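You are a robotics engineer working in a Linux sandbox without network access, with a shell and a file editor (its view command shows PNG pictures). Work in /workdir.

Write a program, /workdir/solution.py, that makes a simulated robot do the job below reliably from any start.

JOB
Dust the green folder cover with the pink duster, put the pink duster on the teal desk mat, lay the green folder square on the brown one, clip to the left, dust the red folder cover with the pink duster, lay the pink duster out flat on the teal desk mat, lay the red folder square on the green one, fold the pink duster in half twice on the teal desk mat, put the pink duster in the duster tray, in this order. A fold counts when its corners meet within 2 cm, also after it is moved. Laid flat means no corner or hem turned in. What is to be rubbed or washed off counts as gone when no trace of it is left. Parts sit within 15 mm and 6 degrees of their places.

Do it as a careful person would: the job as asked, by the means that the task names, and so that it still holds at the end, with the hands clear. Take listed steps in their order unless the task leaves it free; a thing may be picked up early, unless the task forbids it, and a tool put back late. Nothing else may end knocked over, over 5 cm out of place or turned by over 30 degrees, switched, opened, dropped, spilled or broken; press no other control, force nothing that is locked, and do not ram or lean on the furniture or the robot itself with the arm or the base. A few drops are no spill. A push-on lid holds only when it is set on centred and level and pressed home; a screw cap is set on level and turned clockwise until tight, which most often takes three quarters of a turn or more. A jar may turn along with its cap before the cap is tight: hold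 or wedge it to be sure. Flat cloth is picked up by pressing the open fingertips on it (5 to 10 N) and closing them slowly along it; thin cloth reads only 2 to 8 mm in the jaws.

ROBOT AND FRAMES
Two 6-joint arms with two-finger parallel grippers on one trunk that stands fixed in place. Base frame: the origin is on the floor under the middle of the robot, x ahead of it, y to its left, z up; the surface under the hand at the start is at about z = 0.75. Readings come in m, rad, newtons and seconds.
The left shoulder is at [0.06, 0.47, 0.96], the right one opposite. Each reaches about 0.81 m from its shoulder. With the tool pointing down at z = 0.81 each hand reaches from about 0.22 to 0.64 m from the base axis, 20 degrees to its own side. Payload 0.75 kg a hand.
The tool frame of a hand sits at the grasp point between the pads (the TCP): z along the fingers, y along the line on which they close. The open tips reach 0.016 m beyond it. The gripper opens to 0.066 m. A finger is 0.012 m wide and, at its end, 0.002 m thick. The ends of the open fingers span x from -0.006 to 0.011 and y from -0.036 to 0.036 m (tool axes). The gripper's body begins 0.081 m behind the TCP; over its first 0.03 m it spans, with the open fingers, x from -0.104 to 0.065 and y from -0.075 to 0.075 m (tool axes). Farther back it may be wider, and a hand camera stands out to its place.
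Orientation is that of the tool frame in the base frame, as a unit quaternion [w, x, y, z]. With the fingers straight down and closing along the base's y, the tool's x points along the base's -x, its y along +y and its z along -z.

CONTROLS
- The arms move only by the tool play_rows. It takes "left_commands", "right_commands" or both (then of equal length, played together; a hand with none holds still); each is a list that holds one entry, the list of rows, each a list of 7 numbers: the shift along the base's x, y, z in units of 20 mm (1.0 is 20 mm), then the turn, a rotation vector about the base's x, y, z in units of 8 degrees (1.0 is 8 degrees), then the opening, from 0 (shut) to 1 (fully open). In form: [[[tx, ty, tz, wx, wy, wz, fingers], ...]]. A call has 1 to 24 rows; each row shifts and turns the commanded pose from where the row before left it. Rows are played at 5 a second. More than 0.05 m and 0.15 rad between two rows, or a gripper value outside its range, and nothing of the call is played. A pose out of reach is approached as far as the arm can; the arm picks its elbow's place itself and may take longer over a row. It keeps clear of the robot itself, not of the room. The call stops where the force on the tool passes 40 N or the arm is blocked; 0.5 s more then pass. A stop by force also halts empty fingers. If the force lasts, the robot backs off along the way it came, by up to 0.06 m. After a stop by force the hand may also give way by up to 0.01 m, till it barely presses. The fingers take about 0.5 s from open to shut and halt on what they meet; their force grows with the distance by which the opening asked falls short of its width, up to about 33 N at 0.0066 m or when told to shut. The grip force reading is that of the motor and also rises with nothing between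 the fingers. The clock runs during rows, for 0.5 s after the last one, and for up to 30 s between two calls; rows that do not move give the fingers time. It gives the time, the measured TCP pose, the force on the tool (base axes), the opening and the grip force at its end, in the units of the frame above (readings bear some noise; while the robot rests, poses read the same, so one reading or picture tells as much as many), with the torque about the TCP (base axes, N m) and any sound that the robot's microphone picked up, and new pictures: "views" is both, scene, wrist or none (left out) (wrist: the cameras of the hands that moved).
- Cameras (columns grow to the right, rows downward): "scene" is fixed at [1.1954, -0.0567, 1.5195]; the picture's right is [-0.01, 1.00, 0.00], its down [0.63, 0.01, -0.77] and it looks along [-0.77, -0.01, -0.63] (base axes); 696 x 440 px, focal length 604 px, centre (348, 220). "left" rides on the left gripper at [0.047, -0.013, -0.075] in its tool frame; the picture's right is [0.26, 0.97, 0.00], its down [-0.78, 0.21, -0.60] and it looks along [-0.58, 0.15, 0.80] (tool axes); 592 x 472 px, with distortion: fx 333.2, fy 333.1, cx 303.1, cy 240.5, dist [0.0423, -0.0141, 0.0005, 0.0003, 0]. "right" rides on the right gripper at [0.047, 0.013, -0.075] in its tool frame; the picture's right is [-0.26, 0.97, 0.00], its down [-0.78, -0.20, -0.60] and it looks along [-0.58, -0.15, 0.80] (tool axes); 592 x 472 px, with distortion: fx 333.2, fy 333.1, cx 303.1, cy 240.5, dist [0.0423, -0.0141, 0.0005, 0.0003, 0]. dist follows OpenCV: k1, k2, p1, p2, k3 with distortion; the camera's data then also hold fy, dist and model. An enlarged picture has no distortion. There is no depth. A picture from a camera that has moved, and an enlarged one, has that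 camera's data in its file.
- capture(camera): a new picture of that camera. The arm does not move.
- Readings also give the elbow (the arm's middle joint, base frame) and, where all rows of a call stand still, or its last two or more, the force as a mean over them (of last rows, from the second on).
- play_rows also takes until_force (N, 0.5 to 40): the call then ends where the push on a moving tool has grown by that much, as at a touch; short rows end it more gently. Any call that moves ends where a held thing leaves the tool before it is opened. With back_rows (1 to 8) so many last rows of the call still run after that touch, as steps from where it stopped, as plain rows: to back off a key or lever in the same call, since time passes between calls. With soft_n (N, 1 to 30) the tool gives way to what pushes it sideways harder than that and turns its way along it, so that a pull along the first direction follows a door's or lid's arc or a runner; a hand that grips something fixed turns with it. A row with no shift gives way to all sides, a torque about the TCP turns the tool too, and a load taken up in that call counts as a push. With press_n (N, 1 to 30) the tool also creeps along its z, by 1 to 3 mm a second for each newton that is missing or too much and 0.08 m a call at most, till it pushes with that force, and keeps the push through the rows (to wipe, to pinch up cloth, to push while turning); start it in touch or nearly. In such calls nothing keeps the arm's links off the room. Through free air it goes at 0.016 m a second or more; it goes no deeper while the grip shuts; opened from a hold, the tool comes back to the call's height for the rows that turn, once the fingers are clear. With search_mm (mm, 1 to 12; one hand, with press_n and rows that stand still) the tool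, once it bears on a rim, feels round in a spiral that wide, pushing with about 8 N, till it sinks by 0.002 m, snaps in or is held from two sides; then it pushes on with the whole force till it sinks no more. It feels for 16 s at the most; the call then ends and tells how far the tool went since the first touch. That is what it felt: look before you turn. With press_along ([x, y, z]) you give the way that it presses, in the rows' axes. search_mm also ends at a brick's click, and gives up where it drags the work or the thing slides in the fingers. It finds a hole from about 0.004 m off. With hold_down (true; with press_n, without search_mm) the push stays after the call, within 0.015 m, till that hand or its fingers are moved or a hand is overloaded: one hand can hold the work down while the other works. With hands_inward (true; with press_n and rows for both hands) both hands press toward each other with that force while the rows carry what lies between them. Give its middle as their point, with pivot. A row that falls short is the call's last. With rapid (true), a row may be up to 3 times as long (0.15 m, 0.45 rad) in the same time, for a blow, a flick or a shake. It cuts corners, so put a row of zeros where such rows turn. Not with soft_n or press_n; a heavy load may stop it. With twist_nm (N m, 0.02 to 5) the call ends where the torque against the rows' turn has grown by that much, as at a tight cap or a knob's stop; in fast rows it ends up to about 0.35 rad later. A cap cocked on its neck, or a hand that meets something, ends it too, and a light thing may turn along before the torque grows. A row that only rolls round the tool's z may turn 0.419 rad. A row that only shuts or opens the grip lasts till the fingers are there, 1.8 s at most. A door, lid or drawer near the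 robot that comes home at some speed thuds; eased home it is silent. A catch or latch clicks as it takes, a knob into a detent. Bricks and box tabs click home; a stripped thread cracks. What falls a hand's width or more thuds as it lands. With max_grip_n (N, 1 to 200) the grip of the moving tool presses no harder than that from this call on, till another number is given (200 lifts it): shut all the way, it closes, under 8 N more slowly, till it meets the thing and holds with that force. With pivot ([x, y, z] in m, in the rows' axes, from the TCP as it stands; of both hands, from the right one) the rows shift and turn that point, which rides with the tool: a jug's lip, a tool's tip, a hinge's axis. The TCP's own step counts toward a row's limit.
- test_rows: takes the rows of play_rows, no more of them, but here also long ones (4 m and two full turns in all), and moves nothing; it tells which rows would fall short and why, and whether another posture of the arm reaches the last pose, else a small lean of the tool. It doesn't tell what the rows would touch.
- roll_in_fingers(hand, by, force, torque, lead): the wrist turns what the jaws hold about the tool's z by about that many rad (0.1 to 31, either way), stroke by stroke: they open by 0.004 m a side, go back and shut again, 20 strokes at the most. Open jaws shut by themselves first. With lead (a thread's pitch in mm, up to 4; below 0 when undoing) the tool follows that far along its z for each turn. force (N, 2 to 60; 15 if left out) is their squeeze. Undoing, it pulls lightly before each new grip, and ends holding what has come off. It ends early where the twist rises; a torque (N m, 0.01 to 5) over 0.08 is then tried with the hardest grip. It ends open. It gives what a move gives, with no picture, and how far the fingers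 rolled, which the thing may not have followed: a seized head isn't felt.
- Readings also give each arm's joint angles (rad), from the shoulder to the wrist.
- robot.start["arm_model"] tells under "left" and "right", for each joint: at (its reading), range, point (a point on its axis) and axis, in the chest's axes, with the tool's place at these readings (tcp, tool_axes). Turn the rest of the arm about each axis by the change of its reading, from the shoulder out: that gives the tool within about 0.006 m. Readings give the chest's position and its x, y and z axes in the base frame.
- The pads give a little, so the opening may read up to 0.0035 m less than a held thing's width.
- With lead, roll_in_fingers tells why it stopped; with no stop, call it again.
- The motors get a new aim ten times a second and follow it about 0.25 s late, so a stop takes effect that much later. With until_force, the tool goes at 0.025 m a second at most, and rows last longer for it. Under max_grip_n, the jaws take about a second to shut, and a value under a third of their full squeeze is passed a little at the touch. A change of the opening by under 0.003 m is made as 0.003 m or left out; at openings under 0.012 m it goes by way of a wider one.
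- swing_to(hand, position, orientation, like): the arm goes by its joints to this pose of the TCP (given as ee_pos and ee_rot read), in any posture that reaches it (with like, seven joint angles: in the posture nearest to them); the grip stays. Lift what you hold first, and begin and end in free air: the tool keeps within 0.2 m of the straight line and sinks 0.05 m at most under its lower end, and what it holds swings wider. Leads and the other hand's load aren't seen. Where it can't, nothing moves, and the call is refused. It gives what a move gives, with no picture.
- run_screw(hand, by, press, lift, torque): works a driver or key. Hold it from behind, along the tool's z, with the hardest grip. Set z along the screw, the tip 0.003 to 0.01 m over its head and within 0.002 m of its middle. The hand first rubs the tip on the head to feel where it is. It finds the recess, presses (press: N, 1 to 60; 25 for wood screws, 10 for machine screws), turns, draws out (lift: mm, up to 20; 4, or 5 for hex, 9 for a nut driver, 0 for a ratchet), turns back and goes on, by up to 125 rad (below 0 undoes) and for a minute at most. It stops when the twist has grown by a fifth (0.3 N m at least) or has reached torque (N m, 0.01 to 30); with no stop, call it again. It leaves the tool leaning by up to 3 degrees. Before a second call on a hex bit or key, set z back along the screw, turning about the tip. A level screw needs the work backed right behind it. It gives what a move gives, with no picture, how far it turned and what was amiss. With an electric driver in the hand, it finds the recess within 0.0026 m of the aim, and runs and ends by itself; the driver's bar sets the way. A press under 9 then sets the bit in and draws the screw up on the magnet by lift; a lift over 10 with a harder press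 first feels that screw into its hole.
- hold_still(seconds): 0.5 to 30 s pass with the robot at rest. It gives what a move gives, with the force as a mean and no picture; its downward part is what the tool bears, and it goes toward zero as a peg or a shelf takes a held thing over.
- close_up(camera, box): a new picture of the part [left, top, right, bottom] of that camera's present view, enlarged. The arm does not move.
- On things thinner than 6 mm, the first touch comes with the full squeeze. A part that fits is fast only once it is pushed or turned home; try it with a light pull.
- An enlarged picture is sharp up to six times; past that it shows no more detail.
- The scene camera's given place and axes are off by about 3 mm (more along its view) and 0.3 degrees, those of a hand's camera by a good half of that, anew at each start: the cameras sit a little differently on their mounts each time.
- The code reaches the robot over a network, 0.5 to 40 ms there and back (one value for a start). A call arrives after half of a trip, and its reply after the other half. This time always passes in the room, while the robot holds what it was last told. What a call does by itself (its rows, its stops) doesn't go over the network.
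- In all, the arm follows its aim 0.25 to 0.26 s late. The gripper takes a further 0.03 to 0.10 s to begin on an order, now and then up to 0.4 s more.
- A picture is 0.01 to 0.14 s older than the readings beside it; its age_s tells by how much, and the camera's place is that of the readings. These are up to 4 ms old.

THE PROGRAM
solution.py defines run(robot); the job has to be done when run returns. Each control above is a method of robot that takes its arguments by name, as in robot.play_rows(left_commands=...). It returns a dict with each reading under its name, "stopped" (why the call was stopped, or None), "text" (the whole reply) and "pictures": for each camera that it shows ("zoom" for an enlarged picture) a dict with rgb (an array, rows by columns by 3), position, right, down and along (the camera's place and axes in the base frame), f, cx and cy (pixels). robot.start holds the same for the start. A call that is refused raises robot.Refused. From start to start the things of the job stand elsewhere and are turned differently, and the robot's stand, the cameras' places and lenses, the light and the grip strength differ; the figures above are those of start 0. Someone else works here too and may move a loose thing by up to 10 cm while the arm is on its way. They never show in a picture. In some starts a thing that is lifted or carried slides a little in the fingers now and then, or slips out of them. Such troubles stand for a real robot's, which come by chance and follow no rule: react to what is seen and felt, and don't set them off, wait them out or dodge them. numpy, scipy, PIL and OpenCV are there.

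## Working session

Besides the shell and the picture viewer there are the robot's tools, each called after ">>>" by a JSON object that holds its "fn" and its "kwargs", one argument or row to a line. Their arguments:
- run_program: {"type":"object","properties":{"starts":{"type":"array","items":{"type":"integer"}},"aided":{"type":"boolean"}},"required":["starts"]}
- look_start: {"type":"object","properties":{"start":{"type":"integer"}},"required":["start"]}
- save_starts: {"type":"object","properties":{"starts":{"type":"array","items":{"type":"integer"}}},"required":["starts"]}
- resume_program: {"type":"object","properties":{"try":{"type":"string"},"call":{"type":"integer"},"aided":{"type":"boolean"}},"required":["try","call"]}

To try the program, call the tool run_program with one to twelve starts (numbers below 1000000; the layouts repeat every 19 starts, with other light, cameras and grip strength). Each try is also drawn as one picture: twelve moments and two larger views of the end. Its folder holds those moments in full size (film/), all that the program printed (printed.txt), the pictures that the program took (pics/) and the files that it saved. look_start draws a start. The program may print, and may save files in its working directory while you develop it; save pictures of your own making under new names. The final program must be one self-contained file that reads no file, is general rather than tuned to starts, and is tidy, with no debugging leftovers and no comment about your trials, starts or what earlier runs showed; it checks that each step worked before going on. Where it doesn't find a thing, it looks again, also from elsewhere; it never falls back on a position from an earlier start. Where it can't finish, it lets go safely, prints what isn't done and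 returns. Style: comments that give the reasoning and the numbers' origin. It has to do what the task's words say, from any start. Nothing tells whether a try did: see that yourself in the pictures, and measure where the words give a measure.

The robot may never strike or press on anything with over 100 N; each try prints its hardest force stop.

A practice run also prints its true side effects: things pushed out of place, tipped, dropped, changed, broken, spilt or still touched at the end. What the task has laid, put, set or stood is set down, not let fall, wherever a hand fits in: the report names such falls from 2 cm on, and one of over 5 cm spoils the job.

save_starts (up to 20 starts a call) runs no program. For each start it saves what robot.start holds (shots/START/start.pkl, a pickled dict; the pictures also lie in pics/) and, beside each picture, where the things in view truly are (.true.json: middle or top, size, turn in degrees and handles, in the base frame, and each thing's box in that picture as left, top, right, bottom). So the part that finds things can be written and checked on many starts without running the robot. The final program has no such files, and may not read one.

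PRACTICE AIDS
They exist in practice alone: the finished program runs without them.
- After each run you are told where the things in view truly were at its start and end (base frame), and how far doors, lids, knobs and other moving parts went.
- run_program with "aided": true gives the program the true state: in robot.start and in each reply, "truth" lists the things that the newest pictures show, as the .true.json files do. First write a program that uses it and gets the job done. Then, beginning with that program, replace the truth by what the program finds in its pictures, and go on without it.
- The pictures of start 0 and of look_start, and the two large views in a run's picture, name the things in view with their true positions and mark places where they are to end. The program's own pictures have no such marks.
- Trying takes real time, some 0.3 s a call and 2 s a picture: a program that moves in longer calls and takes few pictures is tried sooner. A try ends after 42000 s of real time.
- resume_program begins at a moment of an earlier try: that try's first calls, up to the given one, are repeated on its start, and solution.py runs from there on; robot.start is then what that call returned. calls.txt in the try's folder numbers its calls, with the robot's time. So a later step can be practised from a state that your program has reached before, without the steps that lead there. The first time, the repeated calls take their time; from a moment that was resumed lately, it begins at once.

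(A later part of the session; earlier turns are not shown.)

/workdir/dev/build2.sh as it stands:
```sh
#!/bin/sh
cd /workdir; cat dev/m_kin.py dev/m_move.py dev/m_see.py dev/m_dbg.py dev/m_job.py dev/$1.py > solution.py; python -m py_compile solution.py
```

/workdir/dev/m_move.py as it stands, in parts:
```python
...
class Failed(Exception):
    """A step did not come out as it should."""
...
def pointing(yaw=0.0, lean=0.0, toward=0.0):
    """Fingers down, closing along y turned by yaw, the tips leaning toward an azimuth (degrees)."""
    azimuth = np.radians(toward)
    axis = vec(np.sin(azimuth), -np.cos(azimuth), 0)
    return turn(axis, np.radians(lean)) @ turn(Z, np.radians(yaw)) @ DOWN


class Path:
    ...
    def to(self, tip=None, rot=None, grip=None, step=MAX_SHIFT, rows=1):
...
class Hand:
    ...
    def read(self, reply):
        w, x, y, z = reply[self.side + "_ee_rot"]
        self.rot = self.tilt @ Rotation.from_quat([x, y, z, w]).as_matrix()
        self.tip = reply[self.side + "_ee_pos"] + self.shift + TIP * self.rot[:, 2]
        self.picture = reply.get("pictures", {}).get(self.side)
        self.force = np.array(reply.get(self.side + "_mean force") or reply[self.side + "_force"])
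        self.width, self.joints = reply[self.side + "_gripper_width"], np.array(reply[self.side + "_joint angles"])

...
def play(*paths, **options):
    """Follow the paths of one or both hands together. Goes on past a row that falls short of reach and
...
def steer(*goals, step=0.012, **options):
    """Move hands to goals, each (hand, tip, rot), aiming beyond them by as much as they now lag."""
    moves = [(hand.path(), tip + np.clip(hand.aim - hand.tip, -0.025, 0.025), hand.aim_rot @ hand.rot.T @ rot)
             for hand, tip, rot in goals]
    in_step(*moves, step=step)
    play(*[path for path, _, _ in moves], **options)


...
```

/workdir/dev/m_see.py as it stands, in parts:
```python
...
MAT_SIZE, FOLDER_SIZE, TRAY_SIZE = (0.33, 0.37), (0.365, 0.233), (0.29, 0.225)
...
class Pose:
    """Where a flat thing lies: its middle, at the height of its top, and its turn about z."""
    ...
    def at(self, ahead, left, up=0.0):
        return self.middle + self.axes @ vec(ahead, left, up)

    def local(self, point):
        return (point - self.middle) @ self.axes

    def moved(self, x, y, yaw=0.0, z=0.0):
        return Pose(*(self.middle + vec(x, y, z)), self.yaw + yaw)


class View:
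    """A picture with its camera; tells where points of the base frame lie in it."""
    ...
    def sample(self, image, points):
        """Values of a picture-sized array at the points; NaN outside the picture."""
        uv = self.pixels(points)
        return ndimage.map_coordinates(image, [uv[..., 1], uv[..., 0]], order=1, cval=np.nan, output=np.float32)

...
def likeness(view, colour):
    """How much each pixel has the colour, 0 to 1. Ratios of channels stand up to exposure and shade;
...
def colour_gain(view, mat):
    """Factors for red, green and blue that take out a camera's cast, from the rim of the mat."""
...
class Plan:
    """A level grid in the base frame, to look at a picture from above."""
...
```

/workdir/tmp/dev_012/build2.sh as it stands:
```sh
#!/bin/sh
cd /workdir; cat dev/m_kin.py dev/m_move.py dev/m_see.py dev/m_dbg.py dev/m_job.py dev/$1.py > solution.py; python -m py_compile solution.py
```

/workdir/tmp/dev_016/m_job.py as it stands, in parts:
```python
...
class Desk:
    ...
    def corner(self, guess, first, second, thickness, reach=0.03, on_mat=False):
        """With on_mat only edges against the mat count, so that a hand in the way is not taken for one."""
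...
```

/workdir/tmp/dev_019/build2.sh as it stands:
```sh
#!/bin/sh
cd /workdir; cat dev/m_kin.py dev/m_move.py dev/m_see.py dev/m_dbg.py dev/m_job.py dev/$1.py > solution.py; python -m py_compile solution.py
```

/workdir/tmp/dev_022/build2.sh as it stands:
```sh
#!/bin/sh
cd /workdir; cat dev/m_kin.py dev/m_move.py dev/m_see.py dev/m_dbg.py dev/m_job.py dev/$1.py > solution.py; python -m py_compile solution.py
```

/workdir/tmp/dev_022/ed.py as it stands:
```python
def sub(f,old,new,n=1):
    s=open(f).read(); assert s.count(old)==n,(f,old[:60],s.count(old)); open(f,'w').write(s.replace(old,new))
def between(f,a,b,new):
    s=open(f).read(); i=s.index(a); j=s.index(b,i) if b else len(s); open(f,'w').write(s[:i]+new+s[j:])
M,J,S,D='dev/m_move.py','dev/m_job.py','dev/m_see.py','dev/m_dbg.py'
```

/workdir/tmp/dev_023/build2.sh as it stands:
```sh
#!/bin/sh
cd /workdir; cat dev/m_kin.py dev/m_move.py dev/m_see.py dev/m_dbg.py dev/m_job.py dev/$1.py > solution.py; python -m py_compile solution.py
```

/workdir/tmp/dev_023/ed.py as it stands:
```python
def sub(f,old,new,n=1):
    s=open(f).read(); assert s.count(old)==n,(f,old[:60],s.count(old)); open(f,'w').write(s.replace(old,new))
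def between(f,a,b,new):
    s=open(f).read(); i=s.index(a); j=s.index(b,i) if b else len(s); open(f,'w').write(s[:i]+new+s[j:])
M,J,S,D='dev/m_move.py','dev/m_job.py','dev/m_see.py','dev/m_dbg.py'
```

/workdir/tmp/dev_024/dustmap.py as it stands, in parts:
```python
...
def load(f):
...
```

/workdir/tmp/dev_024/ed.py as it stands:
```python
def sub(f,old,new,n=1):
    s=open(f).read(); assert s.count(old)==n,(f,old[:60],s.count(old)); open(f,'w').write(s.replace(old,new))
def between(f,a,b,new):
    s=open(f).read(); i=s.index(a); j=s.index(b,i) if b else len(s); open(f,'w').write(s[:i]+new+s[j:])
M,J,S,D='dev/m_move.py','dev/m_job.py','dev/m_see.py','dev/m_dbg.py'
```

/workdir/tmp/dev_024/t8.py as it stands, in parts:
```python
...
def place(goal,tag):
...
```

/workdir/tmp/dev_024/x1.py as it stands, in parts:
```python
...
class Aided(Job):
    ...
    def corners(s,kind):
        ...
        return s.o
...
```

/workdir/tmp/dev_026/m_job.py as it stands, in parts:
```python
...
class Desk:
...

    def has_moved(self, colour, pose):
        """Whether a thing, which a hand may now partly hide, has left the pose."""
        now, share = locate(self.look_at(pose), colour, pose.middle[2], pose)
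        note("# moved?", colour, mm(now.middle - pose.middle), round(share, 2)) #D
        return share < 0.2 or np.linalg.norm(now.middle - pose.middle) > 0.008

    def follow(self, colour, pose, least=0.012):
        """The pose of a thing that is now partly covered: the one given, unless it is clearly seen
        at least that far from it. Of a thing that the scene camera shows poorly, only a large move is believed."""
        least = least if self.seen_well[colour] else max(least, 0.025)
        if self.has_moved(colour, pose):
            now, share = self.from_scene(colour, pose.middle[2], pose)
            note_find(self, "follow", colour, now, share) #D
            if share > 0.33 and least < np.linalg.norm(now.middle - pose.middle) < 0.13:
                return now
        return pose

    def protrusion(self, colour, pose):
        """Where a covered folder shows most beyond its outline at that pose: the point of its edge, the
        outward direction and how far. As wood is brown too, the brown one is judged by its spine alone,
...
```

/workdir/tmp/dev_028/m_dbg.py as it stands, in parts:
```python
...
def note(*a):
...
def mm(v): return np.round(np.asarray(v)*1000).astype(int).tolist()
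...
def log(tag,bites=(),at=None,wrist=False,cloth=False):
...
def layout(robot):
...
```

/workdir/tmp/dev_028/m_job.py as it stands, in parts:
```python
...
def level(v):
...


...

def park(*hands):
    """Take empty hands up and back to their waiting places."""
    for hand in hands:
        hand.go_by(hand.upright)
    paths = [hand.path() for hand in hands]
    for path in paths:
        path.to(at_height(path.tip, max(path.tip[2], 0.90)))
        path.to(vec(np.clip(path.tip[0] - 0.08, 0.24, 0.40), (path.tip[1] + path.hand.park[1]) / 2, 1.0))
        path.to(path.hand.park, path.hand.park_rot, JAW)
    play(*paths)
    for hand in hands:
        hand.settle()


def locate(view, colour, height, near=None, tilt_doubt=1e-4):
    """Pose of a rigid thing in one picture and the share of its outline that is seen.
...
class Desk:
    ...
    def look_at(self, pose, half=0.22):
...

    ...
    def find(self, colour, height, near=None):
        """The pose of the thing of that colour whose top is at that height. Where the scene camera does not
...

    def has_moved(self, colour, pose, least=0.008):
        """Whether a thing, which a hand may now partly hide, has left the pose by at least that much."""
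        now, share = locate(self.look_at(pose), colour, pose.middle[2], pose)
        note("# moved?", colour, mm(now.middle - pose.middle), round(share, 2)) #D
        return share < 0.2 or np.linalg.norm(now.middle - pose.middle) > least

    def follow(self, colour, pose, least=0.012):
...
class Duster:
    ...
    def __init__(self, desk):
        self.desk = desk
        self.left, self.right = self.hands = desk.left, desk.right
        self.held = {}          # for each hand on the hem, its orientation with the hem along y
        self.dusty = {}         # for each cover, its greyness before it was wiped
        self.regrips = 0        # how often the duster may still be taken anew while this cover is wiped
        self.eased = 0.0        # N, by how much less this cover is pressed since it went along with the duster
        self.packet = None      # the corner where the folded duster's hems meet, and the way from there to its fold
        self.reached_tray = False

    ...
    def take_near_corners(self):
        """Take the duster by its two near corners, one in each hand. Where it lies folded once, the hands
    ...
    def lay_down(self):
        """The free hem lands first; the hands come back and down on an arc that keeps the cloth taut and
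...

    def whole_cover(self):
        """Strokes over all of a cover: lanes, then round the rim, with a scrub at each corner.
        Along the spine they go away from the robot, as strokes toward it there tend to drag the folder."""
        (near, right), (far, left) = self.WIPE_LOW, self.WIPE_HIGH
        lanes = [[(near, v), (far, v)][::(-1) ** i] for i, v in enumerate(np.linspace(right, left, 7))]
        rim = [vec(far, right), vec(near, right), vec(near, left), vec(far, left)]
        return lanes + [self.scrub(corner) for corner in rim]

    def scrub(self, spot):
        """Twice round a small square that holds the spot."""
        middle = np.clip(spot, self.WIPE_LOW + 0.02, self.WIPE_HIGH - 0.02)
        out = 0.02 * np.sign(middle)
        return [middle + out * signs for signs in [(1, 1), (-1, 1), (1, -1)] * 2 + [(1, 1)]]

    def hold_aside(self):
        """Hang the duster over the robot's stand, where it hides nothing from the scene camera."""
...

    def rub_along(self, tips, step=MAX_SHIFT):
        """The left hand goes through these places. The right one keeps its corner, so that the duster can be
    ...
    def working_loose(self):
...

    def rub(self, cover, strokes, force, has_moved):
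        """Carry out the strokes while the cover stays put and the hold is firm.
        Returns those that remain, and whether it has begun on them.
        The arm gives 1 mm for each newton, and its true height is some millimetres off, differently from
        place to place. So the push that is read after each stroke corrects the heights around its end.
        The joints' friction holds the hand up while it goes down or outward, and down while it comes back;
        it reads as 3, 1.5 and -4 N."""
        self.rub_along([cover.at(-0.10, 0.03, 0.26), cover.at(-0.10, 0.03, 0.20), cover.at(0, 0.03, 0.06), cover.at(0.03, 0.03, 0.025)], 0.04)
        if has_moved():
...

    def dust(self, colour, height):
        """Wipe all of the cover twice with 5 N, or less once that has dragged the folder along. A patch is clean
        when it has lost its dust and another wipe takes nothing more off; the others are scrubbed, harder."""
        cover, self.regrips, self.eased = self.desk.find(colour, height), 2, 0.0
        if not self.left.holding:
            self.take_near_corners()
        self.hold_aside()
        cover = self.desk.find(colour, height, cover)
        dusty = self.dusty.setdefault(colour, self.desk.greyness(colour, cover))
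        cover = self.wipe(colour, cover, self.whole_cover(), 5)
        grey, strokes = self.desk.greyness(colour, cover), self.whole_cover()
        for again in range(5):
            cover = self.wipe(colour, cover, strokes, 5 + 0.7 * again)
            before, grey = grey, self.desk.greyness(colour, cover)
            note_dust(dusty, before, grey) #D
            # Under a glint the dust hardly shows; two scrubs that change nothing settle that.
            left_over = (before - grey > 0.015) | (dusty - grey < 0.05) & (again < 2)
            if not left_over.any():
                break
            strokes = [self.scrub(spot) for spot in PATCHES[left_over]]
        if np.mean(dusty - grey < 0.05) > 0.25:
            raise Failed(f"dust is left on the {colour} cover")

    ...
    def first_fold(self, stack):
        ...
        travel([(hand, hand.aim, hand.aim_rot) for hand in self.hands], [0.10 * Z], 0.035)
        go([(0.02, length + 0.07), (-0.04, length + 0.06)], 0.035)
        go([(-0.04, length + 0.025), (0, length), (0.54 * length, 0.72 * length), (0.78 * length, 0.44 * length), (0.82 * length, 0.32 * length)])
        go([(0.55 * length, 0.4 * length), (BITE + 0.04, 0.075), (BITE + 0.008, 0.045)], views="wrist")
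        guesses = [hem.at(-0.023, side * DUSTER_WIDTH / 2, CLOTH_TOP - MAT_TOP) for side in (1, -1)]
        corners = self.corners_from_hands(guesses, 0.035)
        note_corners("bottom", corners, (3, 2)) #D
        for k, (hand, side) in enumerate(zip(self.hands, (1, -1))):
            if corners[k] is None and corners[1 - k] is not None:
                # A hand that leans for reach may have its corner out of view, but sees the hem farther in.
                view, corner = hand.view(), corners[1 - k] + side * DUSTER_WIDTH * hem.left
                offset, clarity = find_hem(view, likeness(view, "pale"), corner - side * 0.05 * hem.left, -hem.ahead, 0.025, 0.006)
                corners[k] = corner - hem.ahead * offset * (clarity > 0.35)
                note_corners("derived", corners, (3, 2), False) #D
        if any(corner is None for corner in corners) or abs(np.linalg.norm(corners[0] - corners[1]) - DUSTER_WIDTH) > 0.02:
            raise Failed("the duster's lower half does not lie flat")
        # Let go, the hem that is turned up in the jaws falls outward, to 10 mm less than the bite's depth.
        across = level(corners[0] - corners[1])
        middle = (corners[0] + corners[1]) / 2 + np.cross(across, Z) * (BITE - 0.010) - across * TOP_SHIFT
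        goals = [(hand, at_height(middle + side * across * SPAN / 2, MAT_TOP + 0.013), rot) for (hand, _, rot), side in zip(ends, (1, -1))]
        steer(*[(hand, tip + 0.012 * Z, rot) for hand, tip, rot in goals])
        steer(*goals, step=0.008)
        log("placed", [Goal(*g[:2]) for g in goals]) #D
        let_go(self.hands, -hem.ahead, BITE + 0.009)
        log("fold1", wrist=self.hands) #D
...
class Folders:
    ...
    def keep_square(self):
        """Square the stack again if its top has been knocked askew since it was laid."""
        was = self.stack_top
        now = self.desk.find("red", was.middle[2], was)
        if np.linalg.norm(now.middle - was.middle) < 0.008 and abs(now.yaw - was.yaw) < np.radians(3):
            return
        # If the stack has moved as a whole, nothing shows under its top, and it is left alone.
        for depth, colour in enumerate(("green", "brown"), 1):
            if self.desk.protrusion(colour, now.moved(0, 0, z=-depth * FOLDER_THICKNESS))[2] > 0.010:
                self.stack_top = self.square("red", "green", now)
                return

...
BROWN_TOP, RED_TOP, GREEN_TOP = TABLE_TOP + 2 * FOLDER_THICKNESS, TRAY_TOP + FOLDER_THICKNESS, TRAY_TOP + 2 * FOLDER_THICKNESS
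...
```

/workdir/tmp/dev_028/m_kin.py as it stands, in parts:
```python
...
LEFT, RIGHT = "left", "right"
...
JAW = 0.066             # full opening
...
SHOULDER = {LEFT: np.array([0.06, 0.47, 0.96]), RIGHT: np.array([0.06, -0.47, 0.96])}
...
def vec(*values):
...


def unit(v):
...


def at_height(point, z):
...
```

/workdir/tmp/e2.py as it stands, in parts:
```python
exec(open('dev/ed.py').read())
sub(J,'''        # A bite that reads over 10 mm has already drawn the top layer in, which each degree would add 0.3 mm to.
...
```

```bash
cd /workdir; cat > tmp/e1.py <<'E'
exec(open('dev/ed.py').read())
sub(J,'''    def has_moved(self, colour, pose, least=0.008):
        """Whether a thing, which a hand may now partly hide, has left the pose by at least that much."""
        now, share = locate(self.look_at(pose), colour, pose.middle[2], pose)
        note("# moved?", colour, mm(now.middle - pose.middle), round(share, 2)) #D
        return share < 0.2 or np.linalg.norm(now.middle - pose.middle) > least
''','''    def has_moved(self, colour, pose):
        """Whether a thing, which a hand may now partly hide, has left the pose."""
        now, share = locate(self.look_at(pose), colour, pose.middle[2], pose)
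        note("# moved?", colour, mm(now.middle - pose.middle), round(share, 2)) #D
        return share < 0.2 or np.linalg.norm(now.middle - pose.middle) > 0.008

    def watch(self, colour, pose):
        """A test of whether a folder, now in plain view, has moved. While it is wiped, the arms and the duster
        hide too much of its outline; but they cannot make it show where it did not before."""
        plan = Plan(pose, -0.24, 0.24, -0.18, 0.18, 0.003)

        def shown():
            view = self.look_at(pose)
            return view.sample(likeness(view, colour), plan.points)

        # A shift of 1 cm shows 4 mm beyond this margin, along at least 10 cm of an edge.
        before = ndimage.binary_dilation((shown() > 0.3) | (np.abs(plan.local[..., :2]) < vec(*FOLDER_SIZE) / 2).all(-1), iterations=2)
        return lambda: np.count_nonzero((shown() > 0.6) & ~before) * plan.cell**2 > 0.004 * 0.10
''')
between(J,'''    def whole_cover(self):''','''    def scrub(self, spot):''','''    def whole_cover(self):
        """Strokes over all of a cover: lanes, then round the rim, with a scrub at each corner. The first lane,
        on which the height is least known, comes toward the robot: pushed away, a folder would be out of reach."""
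        (near, right), (far, left) = self.WIPE_LOW, self.WIPE_HIGH
        lanes = [[(far, v), (near, v)][::(-1) ** i] for i, v in enumerate(np.linspace(left, right, 7))]
        rim = [vec(near, right), vec(far, right), vec(far, left), vec(near, left), vec(near, right)]
        return lanes + [self.scrub(corner) for corner in rim]

''')
between(J,'''    def rub(self, cover, strokes, force, has_moved):''','''    def dust(self, colour, height):''','''    def rub(self, colour, cover, strokes, force):
        """Carry out the strokes while the cover stays put and the hold is firm.
        Returns those that remain, and whether it has begun on them.
        The arm gives 1 mm for each newton, and its true height is some millimetres off, differently from
        place to place. So the push that is read after each stroke corrects the heights around its end.
        The joints' friction holds the hand up while it goes down or outward, and down while it comes back;
        it reads as 3, 1.5 and -4 N."""
        has_moved = self.desk.watch(colour, cover)
        self.rub_along([cover.at(-0.10, 0.03, 0.26), cover.at(-0.10, 0.03, 0.20), cover.at(0, 0.03, 0.06), cover.at(0.03, 0.03, 0.025)], 0.04)
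        if has_moved():
            return strokes, False
        here = vec(0.05, 0.03)
        if self.heights is None:
            self.rub_along([cover.at(*here, -0.002)], 0.012)
            self.heights = np.clip(0.0009 * (self.left.force[2] - 3), -0.0015, 0.0165), []
        touch, corrections = self.heights

        def height(spot):
            change = sum(change * np.exp(-((spot - at)**2).sum() / 0.2**2) for at, change in corrections)
            return touch - 0.0009 * force + np.clip(change, -0.009, 0.006)

        self.rub_along([cover.at(*here, height(here))], 0.012)
        for index, stroke in enumerate(strokes):
            if self.working_loose():
                return strokes[index:], True
            tips = []
            for there in np.array(stroke):
                way = cover.at(*there) - cover.at(*here)
                outward = level(cover.at(*here) - SHOULDER[LEFT]) @ way / (np.linalg.norm(way) + 1e-9)
                start, end = (cover.at(*spot, height(spot) - 0.002 * outward) for spot in (here, there))
                # The hand comes to rest before a lane; turned back at full speed, it can take the folder along.
                tips += [start] * (3 if tips and np.linalg.norm(way) > 0.1 else 1) + [end]
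                here = there
            self.rub_along(tips)
            push = self.left.force[2] + 1.25 - 2.75 * np.clip(2 * outward, -1, 1)
            note("# push", index, round(push, 1), round(height(here) * 1000, 1)) #D
            corrections.append((here, np.clip(0.0005 * (push - force), -0.002, 0.003)))
            if has_moved():
                return strokes[index:], True
        return [], True

    def draw_back(self, colour, cover, home):
        """Bring a folder that has gone along with the duster back to its place. Bare fingertips hold better on it
        than it does on what is beneath, so it returns the way it went, with all that went with it."""
        hand, spots = self.left, [(u, v) for u in (-0.09, 0.09) for v in (-0.05, 0.0, 0.05)]
        for _ in range(5):
            if not astray(cover, home, 0.012, 3):
                return
            # The spot that has far to go, and is near the middle of the tray, so that the folder cannot tip.
            spot = max(spots, key=lambda s: np.linalg.norm(home.at(*s) - cover.at(*s)) - np.linalg.norm(home.middle - cover.at(*s)))
            rot, way = pointing(np.degrees(cover.yaw) - 90), home.at(*spot) - cover.at(*spot)
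            play(hand.path().to(cover.at(*spot, 0.11), rot, JAW).to(cover.at(*spot, 0.035), rot, step=0.025))
            steer((hand, cover.at(*spot, 0.014), rot))
            steer((hand, cover.at(*spot, 0.002), rot), step=0.008)
            # Pulling, the hand trails its aim by about 1 cm.
            path = hand.path().to(rows=5).to(at_height(cover.at(*spot), hand.aim[2]) + way + 0.010 * unit(way),
                                             pointing(np.degrees(home.yaw) - 90), step=0.012)
            play(path, press_n=9, press_along=[0, 0, -1])
            log("drawn", at=home) #D
            hand.aim = at_height(hand.aim, hand.tip[2] - 0.010)
            play(hand.path().to(hand.tip + 0.06 * Z, step=0.02))
            park(hand)
            cover = self.desk.find(colour, cover.middle[2], home)

    def wipe(self, colour, cover, strokes, force):
        """Carry out the strokes, wherever the cover is moved to meanwhile; returns where it then lies."""
        for _ in range(8):
            strokes, began = self.rub(colour, cover, strokes, force - self.eased)
            loose = bool(strokes) and self.working_loose()
            self.hold_aside()
            was, cover = cover, self.desk.find(colour, cover.middle[2], cover)
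            log("wiped", at=cover) #D
            if astray(cover, was, 0.005, 2):
                # What has moved before the duster touched it was moved by someone else, and may stay there.
                self.home, self.eased = (self.home, min(self.eased + 1.5, 2.5)) if began else (cover, self.eased)
            dragged = astray(cover, self.home, 0.025, 6)
            if loose or dragged:
                print(f"The {colour} folder has gone along with the duster." if dragged else "The duster is working loose.")
                self.regrips -= loose
                self.lay_down()
                if dragged:
                    self.draw_back(colour, cover, self.home)
                self.take_near_corners()
                self.hold_aside()
                self.home = cover = self.desk.find(colour, cover.middle[2], self.home)
            if loose or astray(cover, was, 0.025, 6):
                self.heights = None
            if not strokes:
                return cover
        raise Failed(f"the {colour} folder does not stay put")

''')
sub(J,'''        cover, self.regrips, self.eased = self.desk.find(colour, height), 2, 0.0
''','''        cover, self.regrips, self.eased, self.heights = self.desk.find(colour, height), 2, 0.0, None
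''')
sub(J,'''        cover = self.desk.find(colour, height, cover)
        dusty =''','''        self.home = cover = self.desk.find(colour, height, cover)
        dusty =''')
sub(J,'''        self.packet = None      #''','''        self.home = None        # where this cover belongs
        self.heights = None     # the aim at which the duster touches it, and corrections to that from place to place
        self.refolding = False
        self.packet = None      #''')
sub(J,'''def park(*hands):''','''def astray(pose, place, distance, degrees):
    return np.linalg.norm(pose.middle - place.middle) > distance or abs(pose.yaw - place.yaw) > np.radians(degrees)


def park(*hands):''')
sub(J,'''        if np.linalg.norm(now.middle - was.middle) < 0.008 and abs(now.yaw - was.yaw) < np.radians(3):
            return''','''        if not astray(now, was, 0.008, 3):
            return''')
sub(J,'''            if corners[k] is None and corners[1 - k] is not None:
                # A hand that leans for reach may have its corner out of view, but sees the hem farther in.
''','''            if self.refolding and corners[k] is None and corners[1 - k] is not None:
                # A corner that is missing has mostly turned in. If it is missing again, a hand that
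                # leans for reach has it out of view, and goes by the hem farther in.
''')
sub(J,'''> 0.02:
            raise Failed("the duster's lower half''','''> 0.02:
            self.refolding = True
            raise Failed("the duster's lower half''')
E
python tmp/e1.py; sh dev/build2.sh x4; cat > tmp/wtest.py <<'E'
import sys,glob,json,numpy as np,cv2
sys.path.insert(0,'/workdir/tmp'); import final_028 as s
from scipy import ndimage
from multiprocessing import Pool
def view(f):
    j=json.load(open(f[:-4]+'.json')); j['rgb']=cv2.imread(f)[...,::-1].copy(); return s.View(j),j
def go(d):
    Z=sorted(glob.glob(d+'/pics/*_zoom.png')); groups=[]; key=None
    for f in Z:
        j=json.load(open(f[:-4]+'.json')); k=(round(j['cx']),round(j['cy']),round(j['f']))
        if k!=key: groups.append([]); key=k
        groups[-1].append(f)
    out=[]; gain=None
    for g in groups:
        v,_=view(g[0])
        if gain is None:
            sc=s.View(dict(json.load(open(sorted(glob.glob(d+'/pics/*scene.png'))[1][:-4]+'.json')),rgb=cv2.imread(sorted(glob.glob(d+'/pics/*scene.png'))[1])[...,::-1].copy()))
            mat,_=s.locate(sc,'teal',s.MAT_TOP); gain=s.colour_gain(sc,mat)
        if len(g)<4: continue
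        def V(f):
            j=json.load(open(f[:-4]+'.json')); j['rgb']=cv2.imread(f)[...,::-1].copy(); return s.View(j,gain)
        i=Z.index(g[0]); best=None
        for f0 in (g[0],Z[i-1]):
            v=V(f0)
            col='green' if s.likeness(v,'green').mean()>.08 else 'red'
            p,sh=s.locate(v,col,s.GREEN_TOP if col=='green' else s.RED_TOP)
            if best is None or sh>best[0]+.05: best=sh,p,v,col
        sh,p,v,col=best
        if p.middle[1]<0: continue
        plan=s.Plan(p,-.24,.24,-.18,.18,.003); sho=lambda v:v.sample(s.likeness(v,col),plan.points)
        before=ndimage.binary_dilation((sho(v)>.3)|(np.abs(plan.local[...,:2])<s.vec(*s.FOLDER_SIZE)/2).all(-1),iterations=2)
        out.append(f"{g[0].split('/')[-1][:3]} {col} s{sh:.2f}: "+' '.join(str(np.count_nonzero((sho(V(f))>.6)&~before)*9) for f in g))
    return d+'\n  '+'\n  '.join(out)
if __name__=='__main__':
    for r in Pool(8).map(go,sorted(glob.glob('runs/028_start*'))): print(r)
E
timeout 500 python tmp/wtest.py
```

```text
runs/028_start10020
  020 green s0.98: 0 0 0 0 0 0 0 0 0 0 0 0 0 0 0 0 0 0 0 0 0 0 0 0 0 0 0 0 0
  257 red s0.98: 0 0 0 0 0 0 0 0 0 0 0 0 0 0 0
  290 red s0.99: 0 0 0 0 0 0 0 0 0 0 0 0 0 0 0 0 0 0
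runs/028_start10021
  020 green s0.97: 0 0 0 0 63 0 36 27 0 0 0 54 9 0 0 0 0 0 0 36 0 54 0 0 0 81 54 0 0 0 0
  201 red s0.97: 0 0 0 0 0 0 0 0 0 0 0 0 0 0 0 0 0 0
  242 red s0.97: 0 0 0 0 0 0 0 0 0 0 0 0 0 0 0 0
runs/028_start10022
  020 green s0.96: 0 0 0 0 0 36 0 9 18 0 0 0 54 0 0 0 0 0 0 18 0 0 0 0 0 0 18 0 0 0
  199 red s0.95: 0 0 0 0 0 0 0 0 0 0 0 0 0 0 0 0 0 0 0 0 0 0 0 0 0 0 0 0 0 0 0 0 0 0 0
runs/028_start10023
  021 green s0.93: 0 0 0 0 0 0 0 0 36 0 0 0 0 0 0 0 0 0 0 0 0 0 0 0 0 0 0 0 0 0
  196 red s0.95: 0 0 0 0 0 0 0 0 0 0 0 0 0 0 0 0 0 0 0 0 0 0 0 0 0 0 0 0 0 0
runs/028_start10024
  035 green s0.97: 0 0 0 0 45 27 27 0
  084 green s0.97: 0 0 0 0 0 0 63 9 0 0 0 0 0 18 9 45 0 0 27 0 0 0 0 27 0 36 0
  288 red s0.97: 0 0 0 0 0 0 0 0 0 0 0 0 0 0 0 0 0 0 0 0 0 0 0 0 0 0 0 0 0 0 0 0 0 0 0 0 0
runs/028_start10025
  020 green s0.96: 0 0 0 0 9 0 0 0 9 0 0 18 81 0 0
  059 green s0.96: 0 0 0 45 0 36 0 36 9 0 9 0 0 0
  249 red s0.95: 0 0 0 0 0 0 0 0 0 0 0 0 180 0 0
  281 red s0.95: 0 0 0 0 0 0 0 0 0 0 0 126 0 0 0
runs/028_start10026
  021 green s0.97: 0 0 0 0 9 9 9 0 0 72 0 0 0 0 72 9 9 0 0
  073 green s0.97: 0 0 11484 12762
  085 green s0.98: 0 0 126 153 126 162 126 144 171 126 135 135 135 135
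runs/028_start10027
  021 green s0.93: 0 0 0 0 0 0 0 0 0 0 0 0 0 0 0
  057 green s0.93: 0 0 0 0 0 0 0 0 0 0 0 0 0 0 0
  193 red s0.96: 0 0 0 0 0 0 0 0 0 0 0 0 0 0 0 0 0 0 0 0 0 0 0 0 0 0 0 0 0
runs/028_start10028
  020 green s0.96: 0 0 0 0 45 63 18 0 0 54 0 0 0 0 54 0 0 0 0 0 0 36 36 27 0 0 54 0 9 0 0 0 36 0 0 0
  219 red s0.95: 0 0 0 0 0 0 0 0 0 0 0 0 0 0 0 0 0 0 0 0 0 0 0 0 0 0 0 0 0 0 0 0 0 0 0 0 0
runs/028_start10029
  020 green s0.97: 0 0 0 0 18 0 9 0 0 18 0 0 0 0 18 36 9 0 0
  071 green s0.97: 0 0 0 9 0 9 0 0 9 0 9 0 0 36 18 0 0 0 0
  234 red s0.97: 0 0 0 0 0 0 0 0 0 0 0 0 0 0 0 0 0 0
  276 red s0.97: 0 0 11700 16632
  289 red s0.97: 0 0 0 0 0 0 0 0 0 0 0 0 0 0 0 0 0 0
runs/028_start10030
  020 green s0.95: 0 0 81 0 27 0 81 0 72 234 0 63 63 99 0 117 99 0 0 0 108 0 36 0 81 0 126 234 27 45 126 0 0 99 0 0 0
  245 red s0.97: 0 0 0 0 0 0 0 0 0 0 0 0 468 0 0 0 0 0 0 0 0 0 0 0 0 0 0 10629 11601 19116
  315 red s0.97: 0 0 225 0 0 0 0
runs/028_start10031
  049 green s0.87: 0 0 9 0 0 0 0 0 0 18 0 0 0 0 0 0 0 54 0 0 0 0 0 0 0 0 0 0 0
  125 green s0.86: 0 0 27 0 9 27 0 18 0 0 0 0 0 0 0 0 27 0 0 54 18 0 0 0 0
  267 red s0.78: 0 0 0 0 0 0 0 0 0 0 0 0 0 0
  299 red s0.78: 0 0 0 0 0 0 0 0 0 0 0 0 0 0 0 0
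  334 red s0.78: 0 0 0 0 0 0 0 0 0 0 0 0 0 0 0 0 0 0 0
```

```bash
cd /workdir; cat > tmp/e2.py <<'E'
exec(open('dev/ed.py').read())
sub(J,'''    def watch(self, colour, pose):
        """A test of whether a folder, now in plain view, has moved. While''','''    def watch(self, colour, pose, area):
        """A test of whether a folder, now in plain view, has moved. While''')
sub(J,'''        # A shift of 1 cm shows 4 mm beyond this margin, along at least 10 cm of an edge.
        before = ndimage.binary_dilation((shown() > 0.3) | (np.abs(plan.local[..., :2]) < vec(*FOLDER_SIZE) / 2).all(-1), iterations=2)
        return lambda: np.count_nonzero((shown() > 0.6) & ~before) * plan.cell**2 > 0.004 * 0.10
''','''        inside = (np.abs(plan.local[..., :2]) < vec(*FOLDER_SIZE) / 2).all(-1)
        before = ndimage.binary_dilation(inside | (shown() > 0.3), iterations=2)
        return lambda: np.count_nonzero((shown() > 0.6) & ~before) * plan.cell**2 > area
''')
sub(J,'''    def rub(self, colour, cover, strokes, force):''','''    def rub(self, cover, strokes, force, has_moved):''')
sub(J,'''        has_moved = self.desk.watch(colour, cover)
''','')
sub(J,'''        for _ in range(8):
            strokes, began = self.rub(colour, cover, strokes, force - self.eased)
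''','''        # A shift of 12 mm shows 6 mm beyond the watch's margin, along at least 10 cm of an edge.
        area = 0.006 * 0.10
        for _ in range(8):
            strokes, began = self.rub(cover, strokes, force - self.eased, self.desk.watch(colour, cover, area))
''')
sub(J,'''            dragged = astray(cover, self.home, 0.025, 6)
''','''            elif not loose:
                # A false alarm, as from a reflection, would come again.
                area *= 3
            dragged = astray(cover, self.home, 0.025, 6)
''')
E
python tmp/e2.py; cat > dev/x8.py <<'E'

def choose(steps,duster,folders):
    d=duster.desk; S={}
    def shove():
        S['home']=g=d.find('green',GREEN_TOP); n=layout(d.robot)
        dx,dy,dyaw={1:(.10,0,14),12:(.085,-.03,-12),13:(.06,0,11),16:(.13,0,18),17:(.09,-.02,-8),11:(-.04,.02,8),4:(.07,-.04,0),10:(.0,.05,-10)}[n]
        goal=Pose(*(g.middle+vec(dx,dy,0)),g.yaw+np.radians(dyaw))
        note('#G home',mm(g.middle),np.degrees(g.yaw).round(1),'goal',mm(goal.middle),np.degrees(goal.yaw).round(1))
        keep_astray=astray; calls=[0]
        def loose_astray(a,b,dd,deg):
            calls[0]+=1; return calls[0]<4 and keep_astray(a,b,.02,5)
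        globals()['astray']=loose_astray
        try: duster.draw_back('green',g,goal)
        finally: globals()['astray']=keep_astray
    def dust():
        rub=duster.rub
        def first(cover,strokes,force,has_moved):
            duster.rub=rub; duster.home=S['home']; return strokes,True
        duster.rub=first
        duster.dust('green',GREEN_TOP)
    L=list(steps.items())
    return dict(L[:2]+[('shove',shove),('dust',dust)])
E
grep -n "^def log" -A16 dev/m_dbg.py; grep -n "class Pose" -A22 dev/m_see.py; sh dev/build2.sh xf && timeout 300 python dev/fake.py 11 2>&1 | tail -22
```

```text
37:def log(tag,bites=(),at=None,wrist=False,cloth=False):
38-    j=G['job']
39-    for b in bites: note('# off',tag,b.hand.side,mm(b.hand.tip-b.tip),'w',round(b.hand.width*1000,1))
40-    if tag in('down','low','lifted','shut') and len(bites)>1: return
41-    T=truth_now(tag,at)
42-    for h in ([b.hand for b in bites] or [h for h in j.hands if h.holding] if wrist is True else wrist or []): keep(tag,h.view(),T)
43-    if at is None or cloth: show_cloth(tag,T)
44-    if at is not None and T:
45-        note('##',tag,*[f"{n[:5] if 'folder' in n else 'tray'}{mm(t['centre'])}{t['yaw']+90:.0f}/{t['tilt']}" for n,t in T.items() if 'yaw' in t and (n.endswith('folder') or 'duster tray' in n) and np.linalg.norm(np.array(t['centre'])[:2]-at.middle[:2])<.15])
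46-def note_corners(tag,corners,which,fresh=True):
47-    if fresh:
48-        T=truth_now(tag); show_cloth(tag.split()[0],T)
49-        if tag in('wrist','bottom'):
50-            for h in G['job'].hands: keep(tag,h.view(),T)
51-    if 'o' in G: note('# err',tag,*[None if c is None else mm((c-G['o'][k]-G.get('bias',0))[:2]) for c,k in zip(corners,which)])
52-    else: note('# at',tag,*[None if c is None else mm(c[:2]) for c in corners])
53-def note_find(desk,how,colour,pose,share):
13:class Pose:
14-    """Where a flat thing lies: its middle, at the height of its top, and its turn about z."""
15-
16-    def __init__(self, x, y, z, yaw):
17-        self.middle, self.yaw = vec(x, y, z), yaw
18-        self.axes = turn(Z, yaw)
19-        self.ahead, self.left = self.axes[:, 0], self.axes[:, 1]
20-
21-    def at(self, ahead, left, up=0.0):
22-        return self.middle + self.axes @ vec(ahead, left, up)
23-
24-    def local(self, point):
25-        return (point - self.middle) @ self.axes
26-
27-    def moved(self, x, y, yaw=0.0, z=0.0):
28-        return Pose(*(self.middle + vec(x, y, z)), self.yaw + yaw)
29-
30-
31-class View:
32-    """A picture with its camera; tells where points of the base frame lie in it."""
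33-
34-    def __init__(self, picture, gain=1.0, hand=None):
35-        self.hand = hand
  soft dust is left on the green cover
  soft the duster does not lie flat
  soft the green folder is not on the stack
  soft the red folder was not found
  soft the duster does not lie flat
  soft the red folder was not found
  soft the duster does not lie flat
  soft x
  soft x
  soft the red folder was not found
Done.
11 t 1438
    ('r', 'rub', '[]') ([0.52, 0.15, 0.89], [0.9, 1.1, 0.7, 0.2, 0.2, -0.8])
    ('r', 'hold_aside', '[]') ([0.52, 0.15, 0.91], [0.9, 1.1, 0.7, 0.2, 0.2, -0.8])
    ('r', 'pick', '[]') ([0.49, 0.14, 0.81], [0.9, 1.2, 0.8, 1.6, 0.2, -0.4])
    ('r', 'pick', '[1]') ([0.49, 0.15, 0.8], [0.9, 1.2, 0.8, 2.3, 0.2, -1.0])
    ('r', 'second_fold', '[]') ([0.35, -0.14, 0.93], [0.8, 0.0, 2.2, 0.7, 0.2, 0.2])
    ('r', 'take_end', '[]') ([0.35, -0.13, 0.92], [0.8, 0.1, 2.2, 0.4, 0.3, 0.5])
    ('r', 'lay_over', '[]') ([0.41, -0.04, 0.91], [0.8, 0.4, 1.7, 0.4, 0.3, 0.5])
    ('l', 'into_tray', '[]') ([0.44, -0.17, 0.85], [-1.0, 1.1, 0.9, -0.1, 0.2, -1.0])
    ('l', 'into_tray', '[1]') ([0.45, -0.2, 0.84], [-1.0, 1.2, 0.7, -1.8, 0.0, 0.7])
```

```bash
cd /workdir; sh dev/build2.sh x8 && timeout 300 python dev/fake.py 11 2>&1 | tail -12 | cut -c1-200; python -c "print([ (s,s%19) for s in (11002,11005,11011,11012,11013,11014,11017,11018)])"
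```

```text
Could not dust: dust is left on the green cover
Could not dust: dust is left on the green cover
Could not dust: dust is left on the green cover
Not done: dust.
11 t 2017
    ('r', 'rub', '[]') ([0.52, 0.15, 0.89], [0.9, 1.1, 0.7, 0.2, 0.2, -0.8])
    ('r', 'hold_aside', '[]') ([0.52, 0.15, 0.91], [0.9, 1.1, 0.7, 0.2, 0.2, -0.8])
[(11002, 1), (11005, 4), (11011, 10), (11012, 11), (11013, 12), (11014, 13), (11017, 16), (11018, 17)]
```

```bash
cd /workdir; sed -i 's/^    d=duster.desk; S={}/    if not aided(): return steps\n    d=duster.desk; S={}/' dev/x8.py; sh dev/build2.sh x8; tail -22 solution.py | head -8
```

```text
def choose(steps,duster,folders):
    if not aided(): return steps
    d=duster.desk; S={}
    def shove():
        S['home']=g=d.find('green',GREEN_TOP); n=layout(d.robot)
        dx,dy,dyaw={1:(.10,0,14),12:(.085,-.03,-12),13:(.06,0,11),16:(.13,0,18),17:(.09,-.02,-8),11:(-.04,.02,8),4:(.07,-.04,0),10:(.0,.05,-10)}[n]
        goal=Pose(*(g.middle+vec(dx,dy,0)),g.yaw+np.radians(dyaw))
        note('#G home',mm(g.middle),np.degrees(g.yaw).round(1),'goal',mm(goal.middle),np.degrees(goal.yaw).round(1))
```

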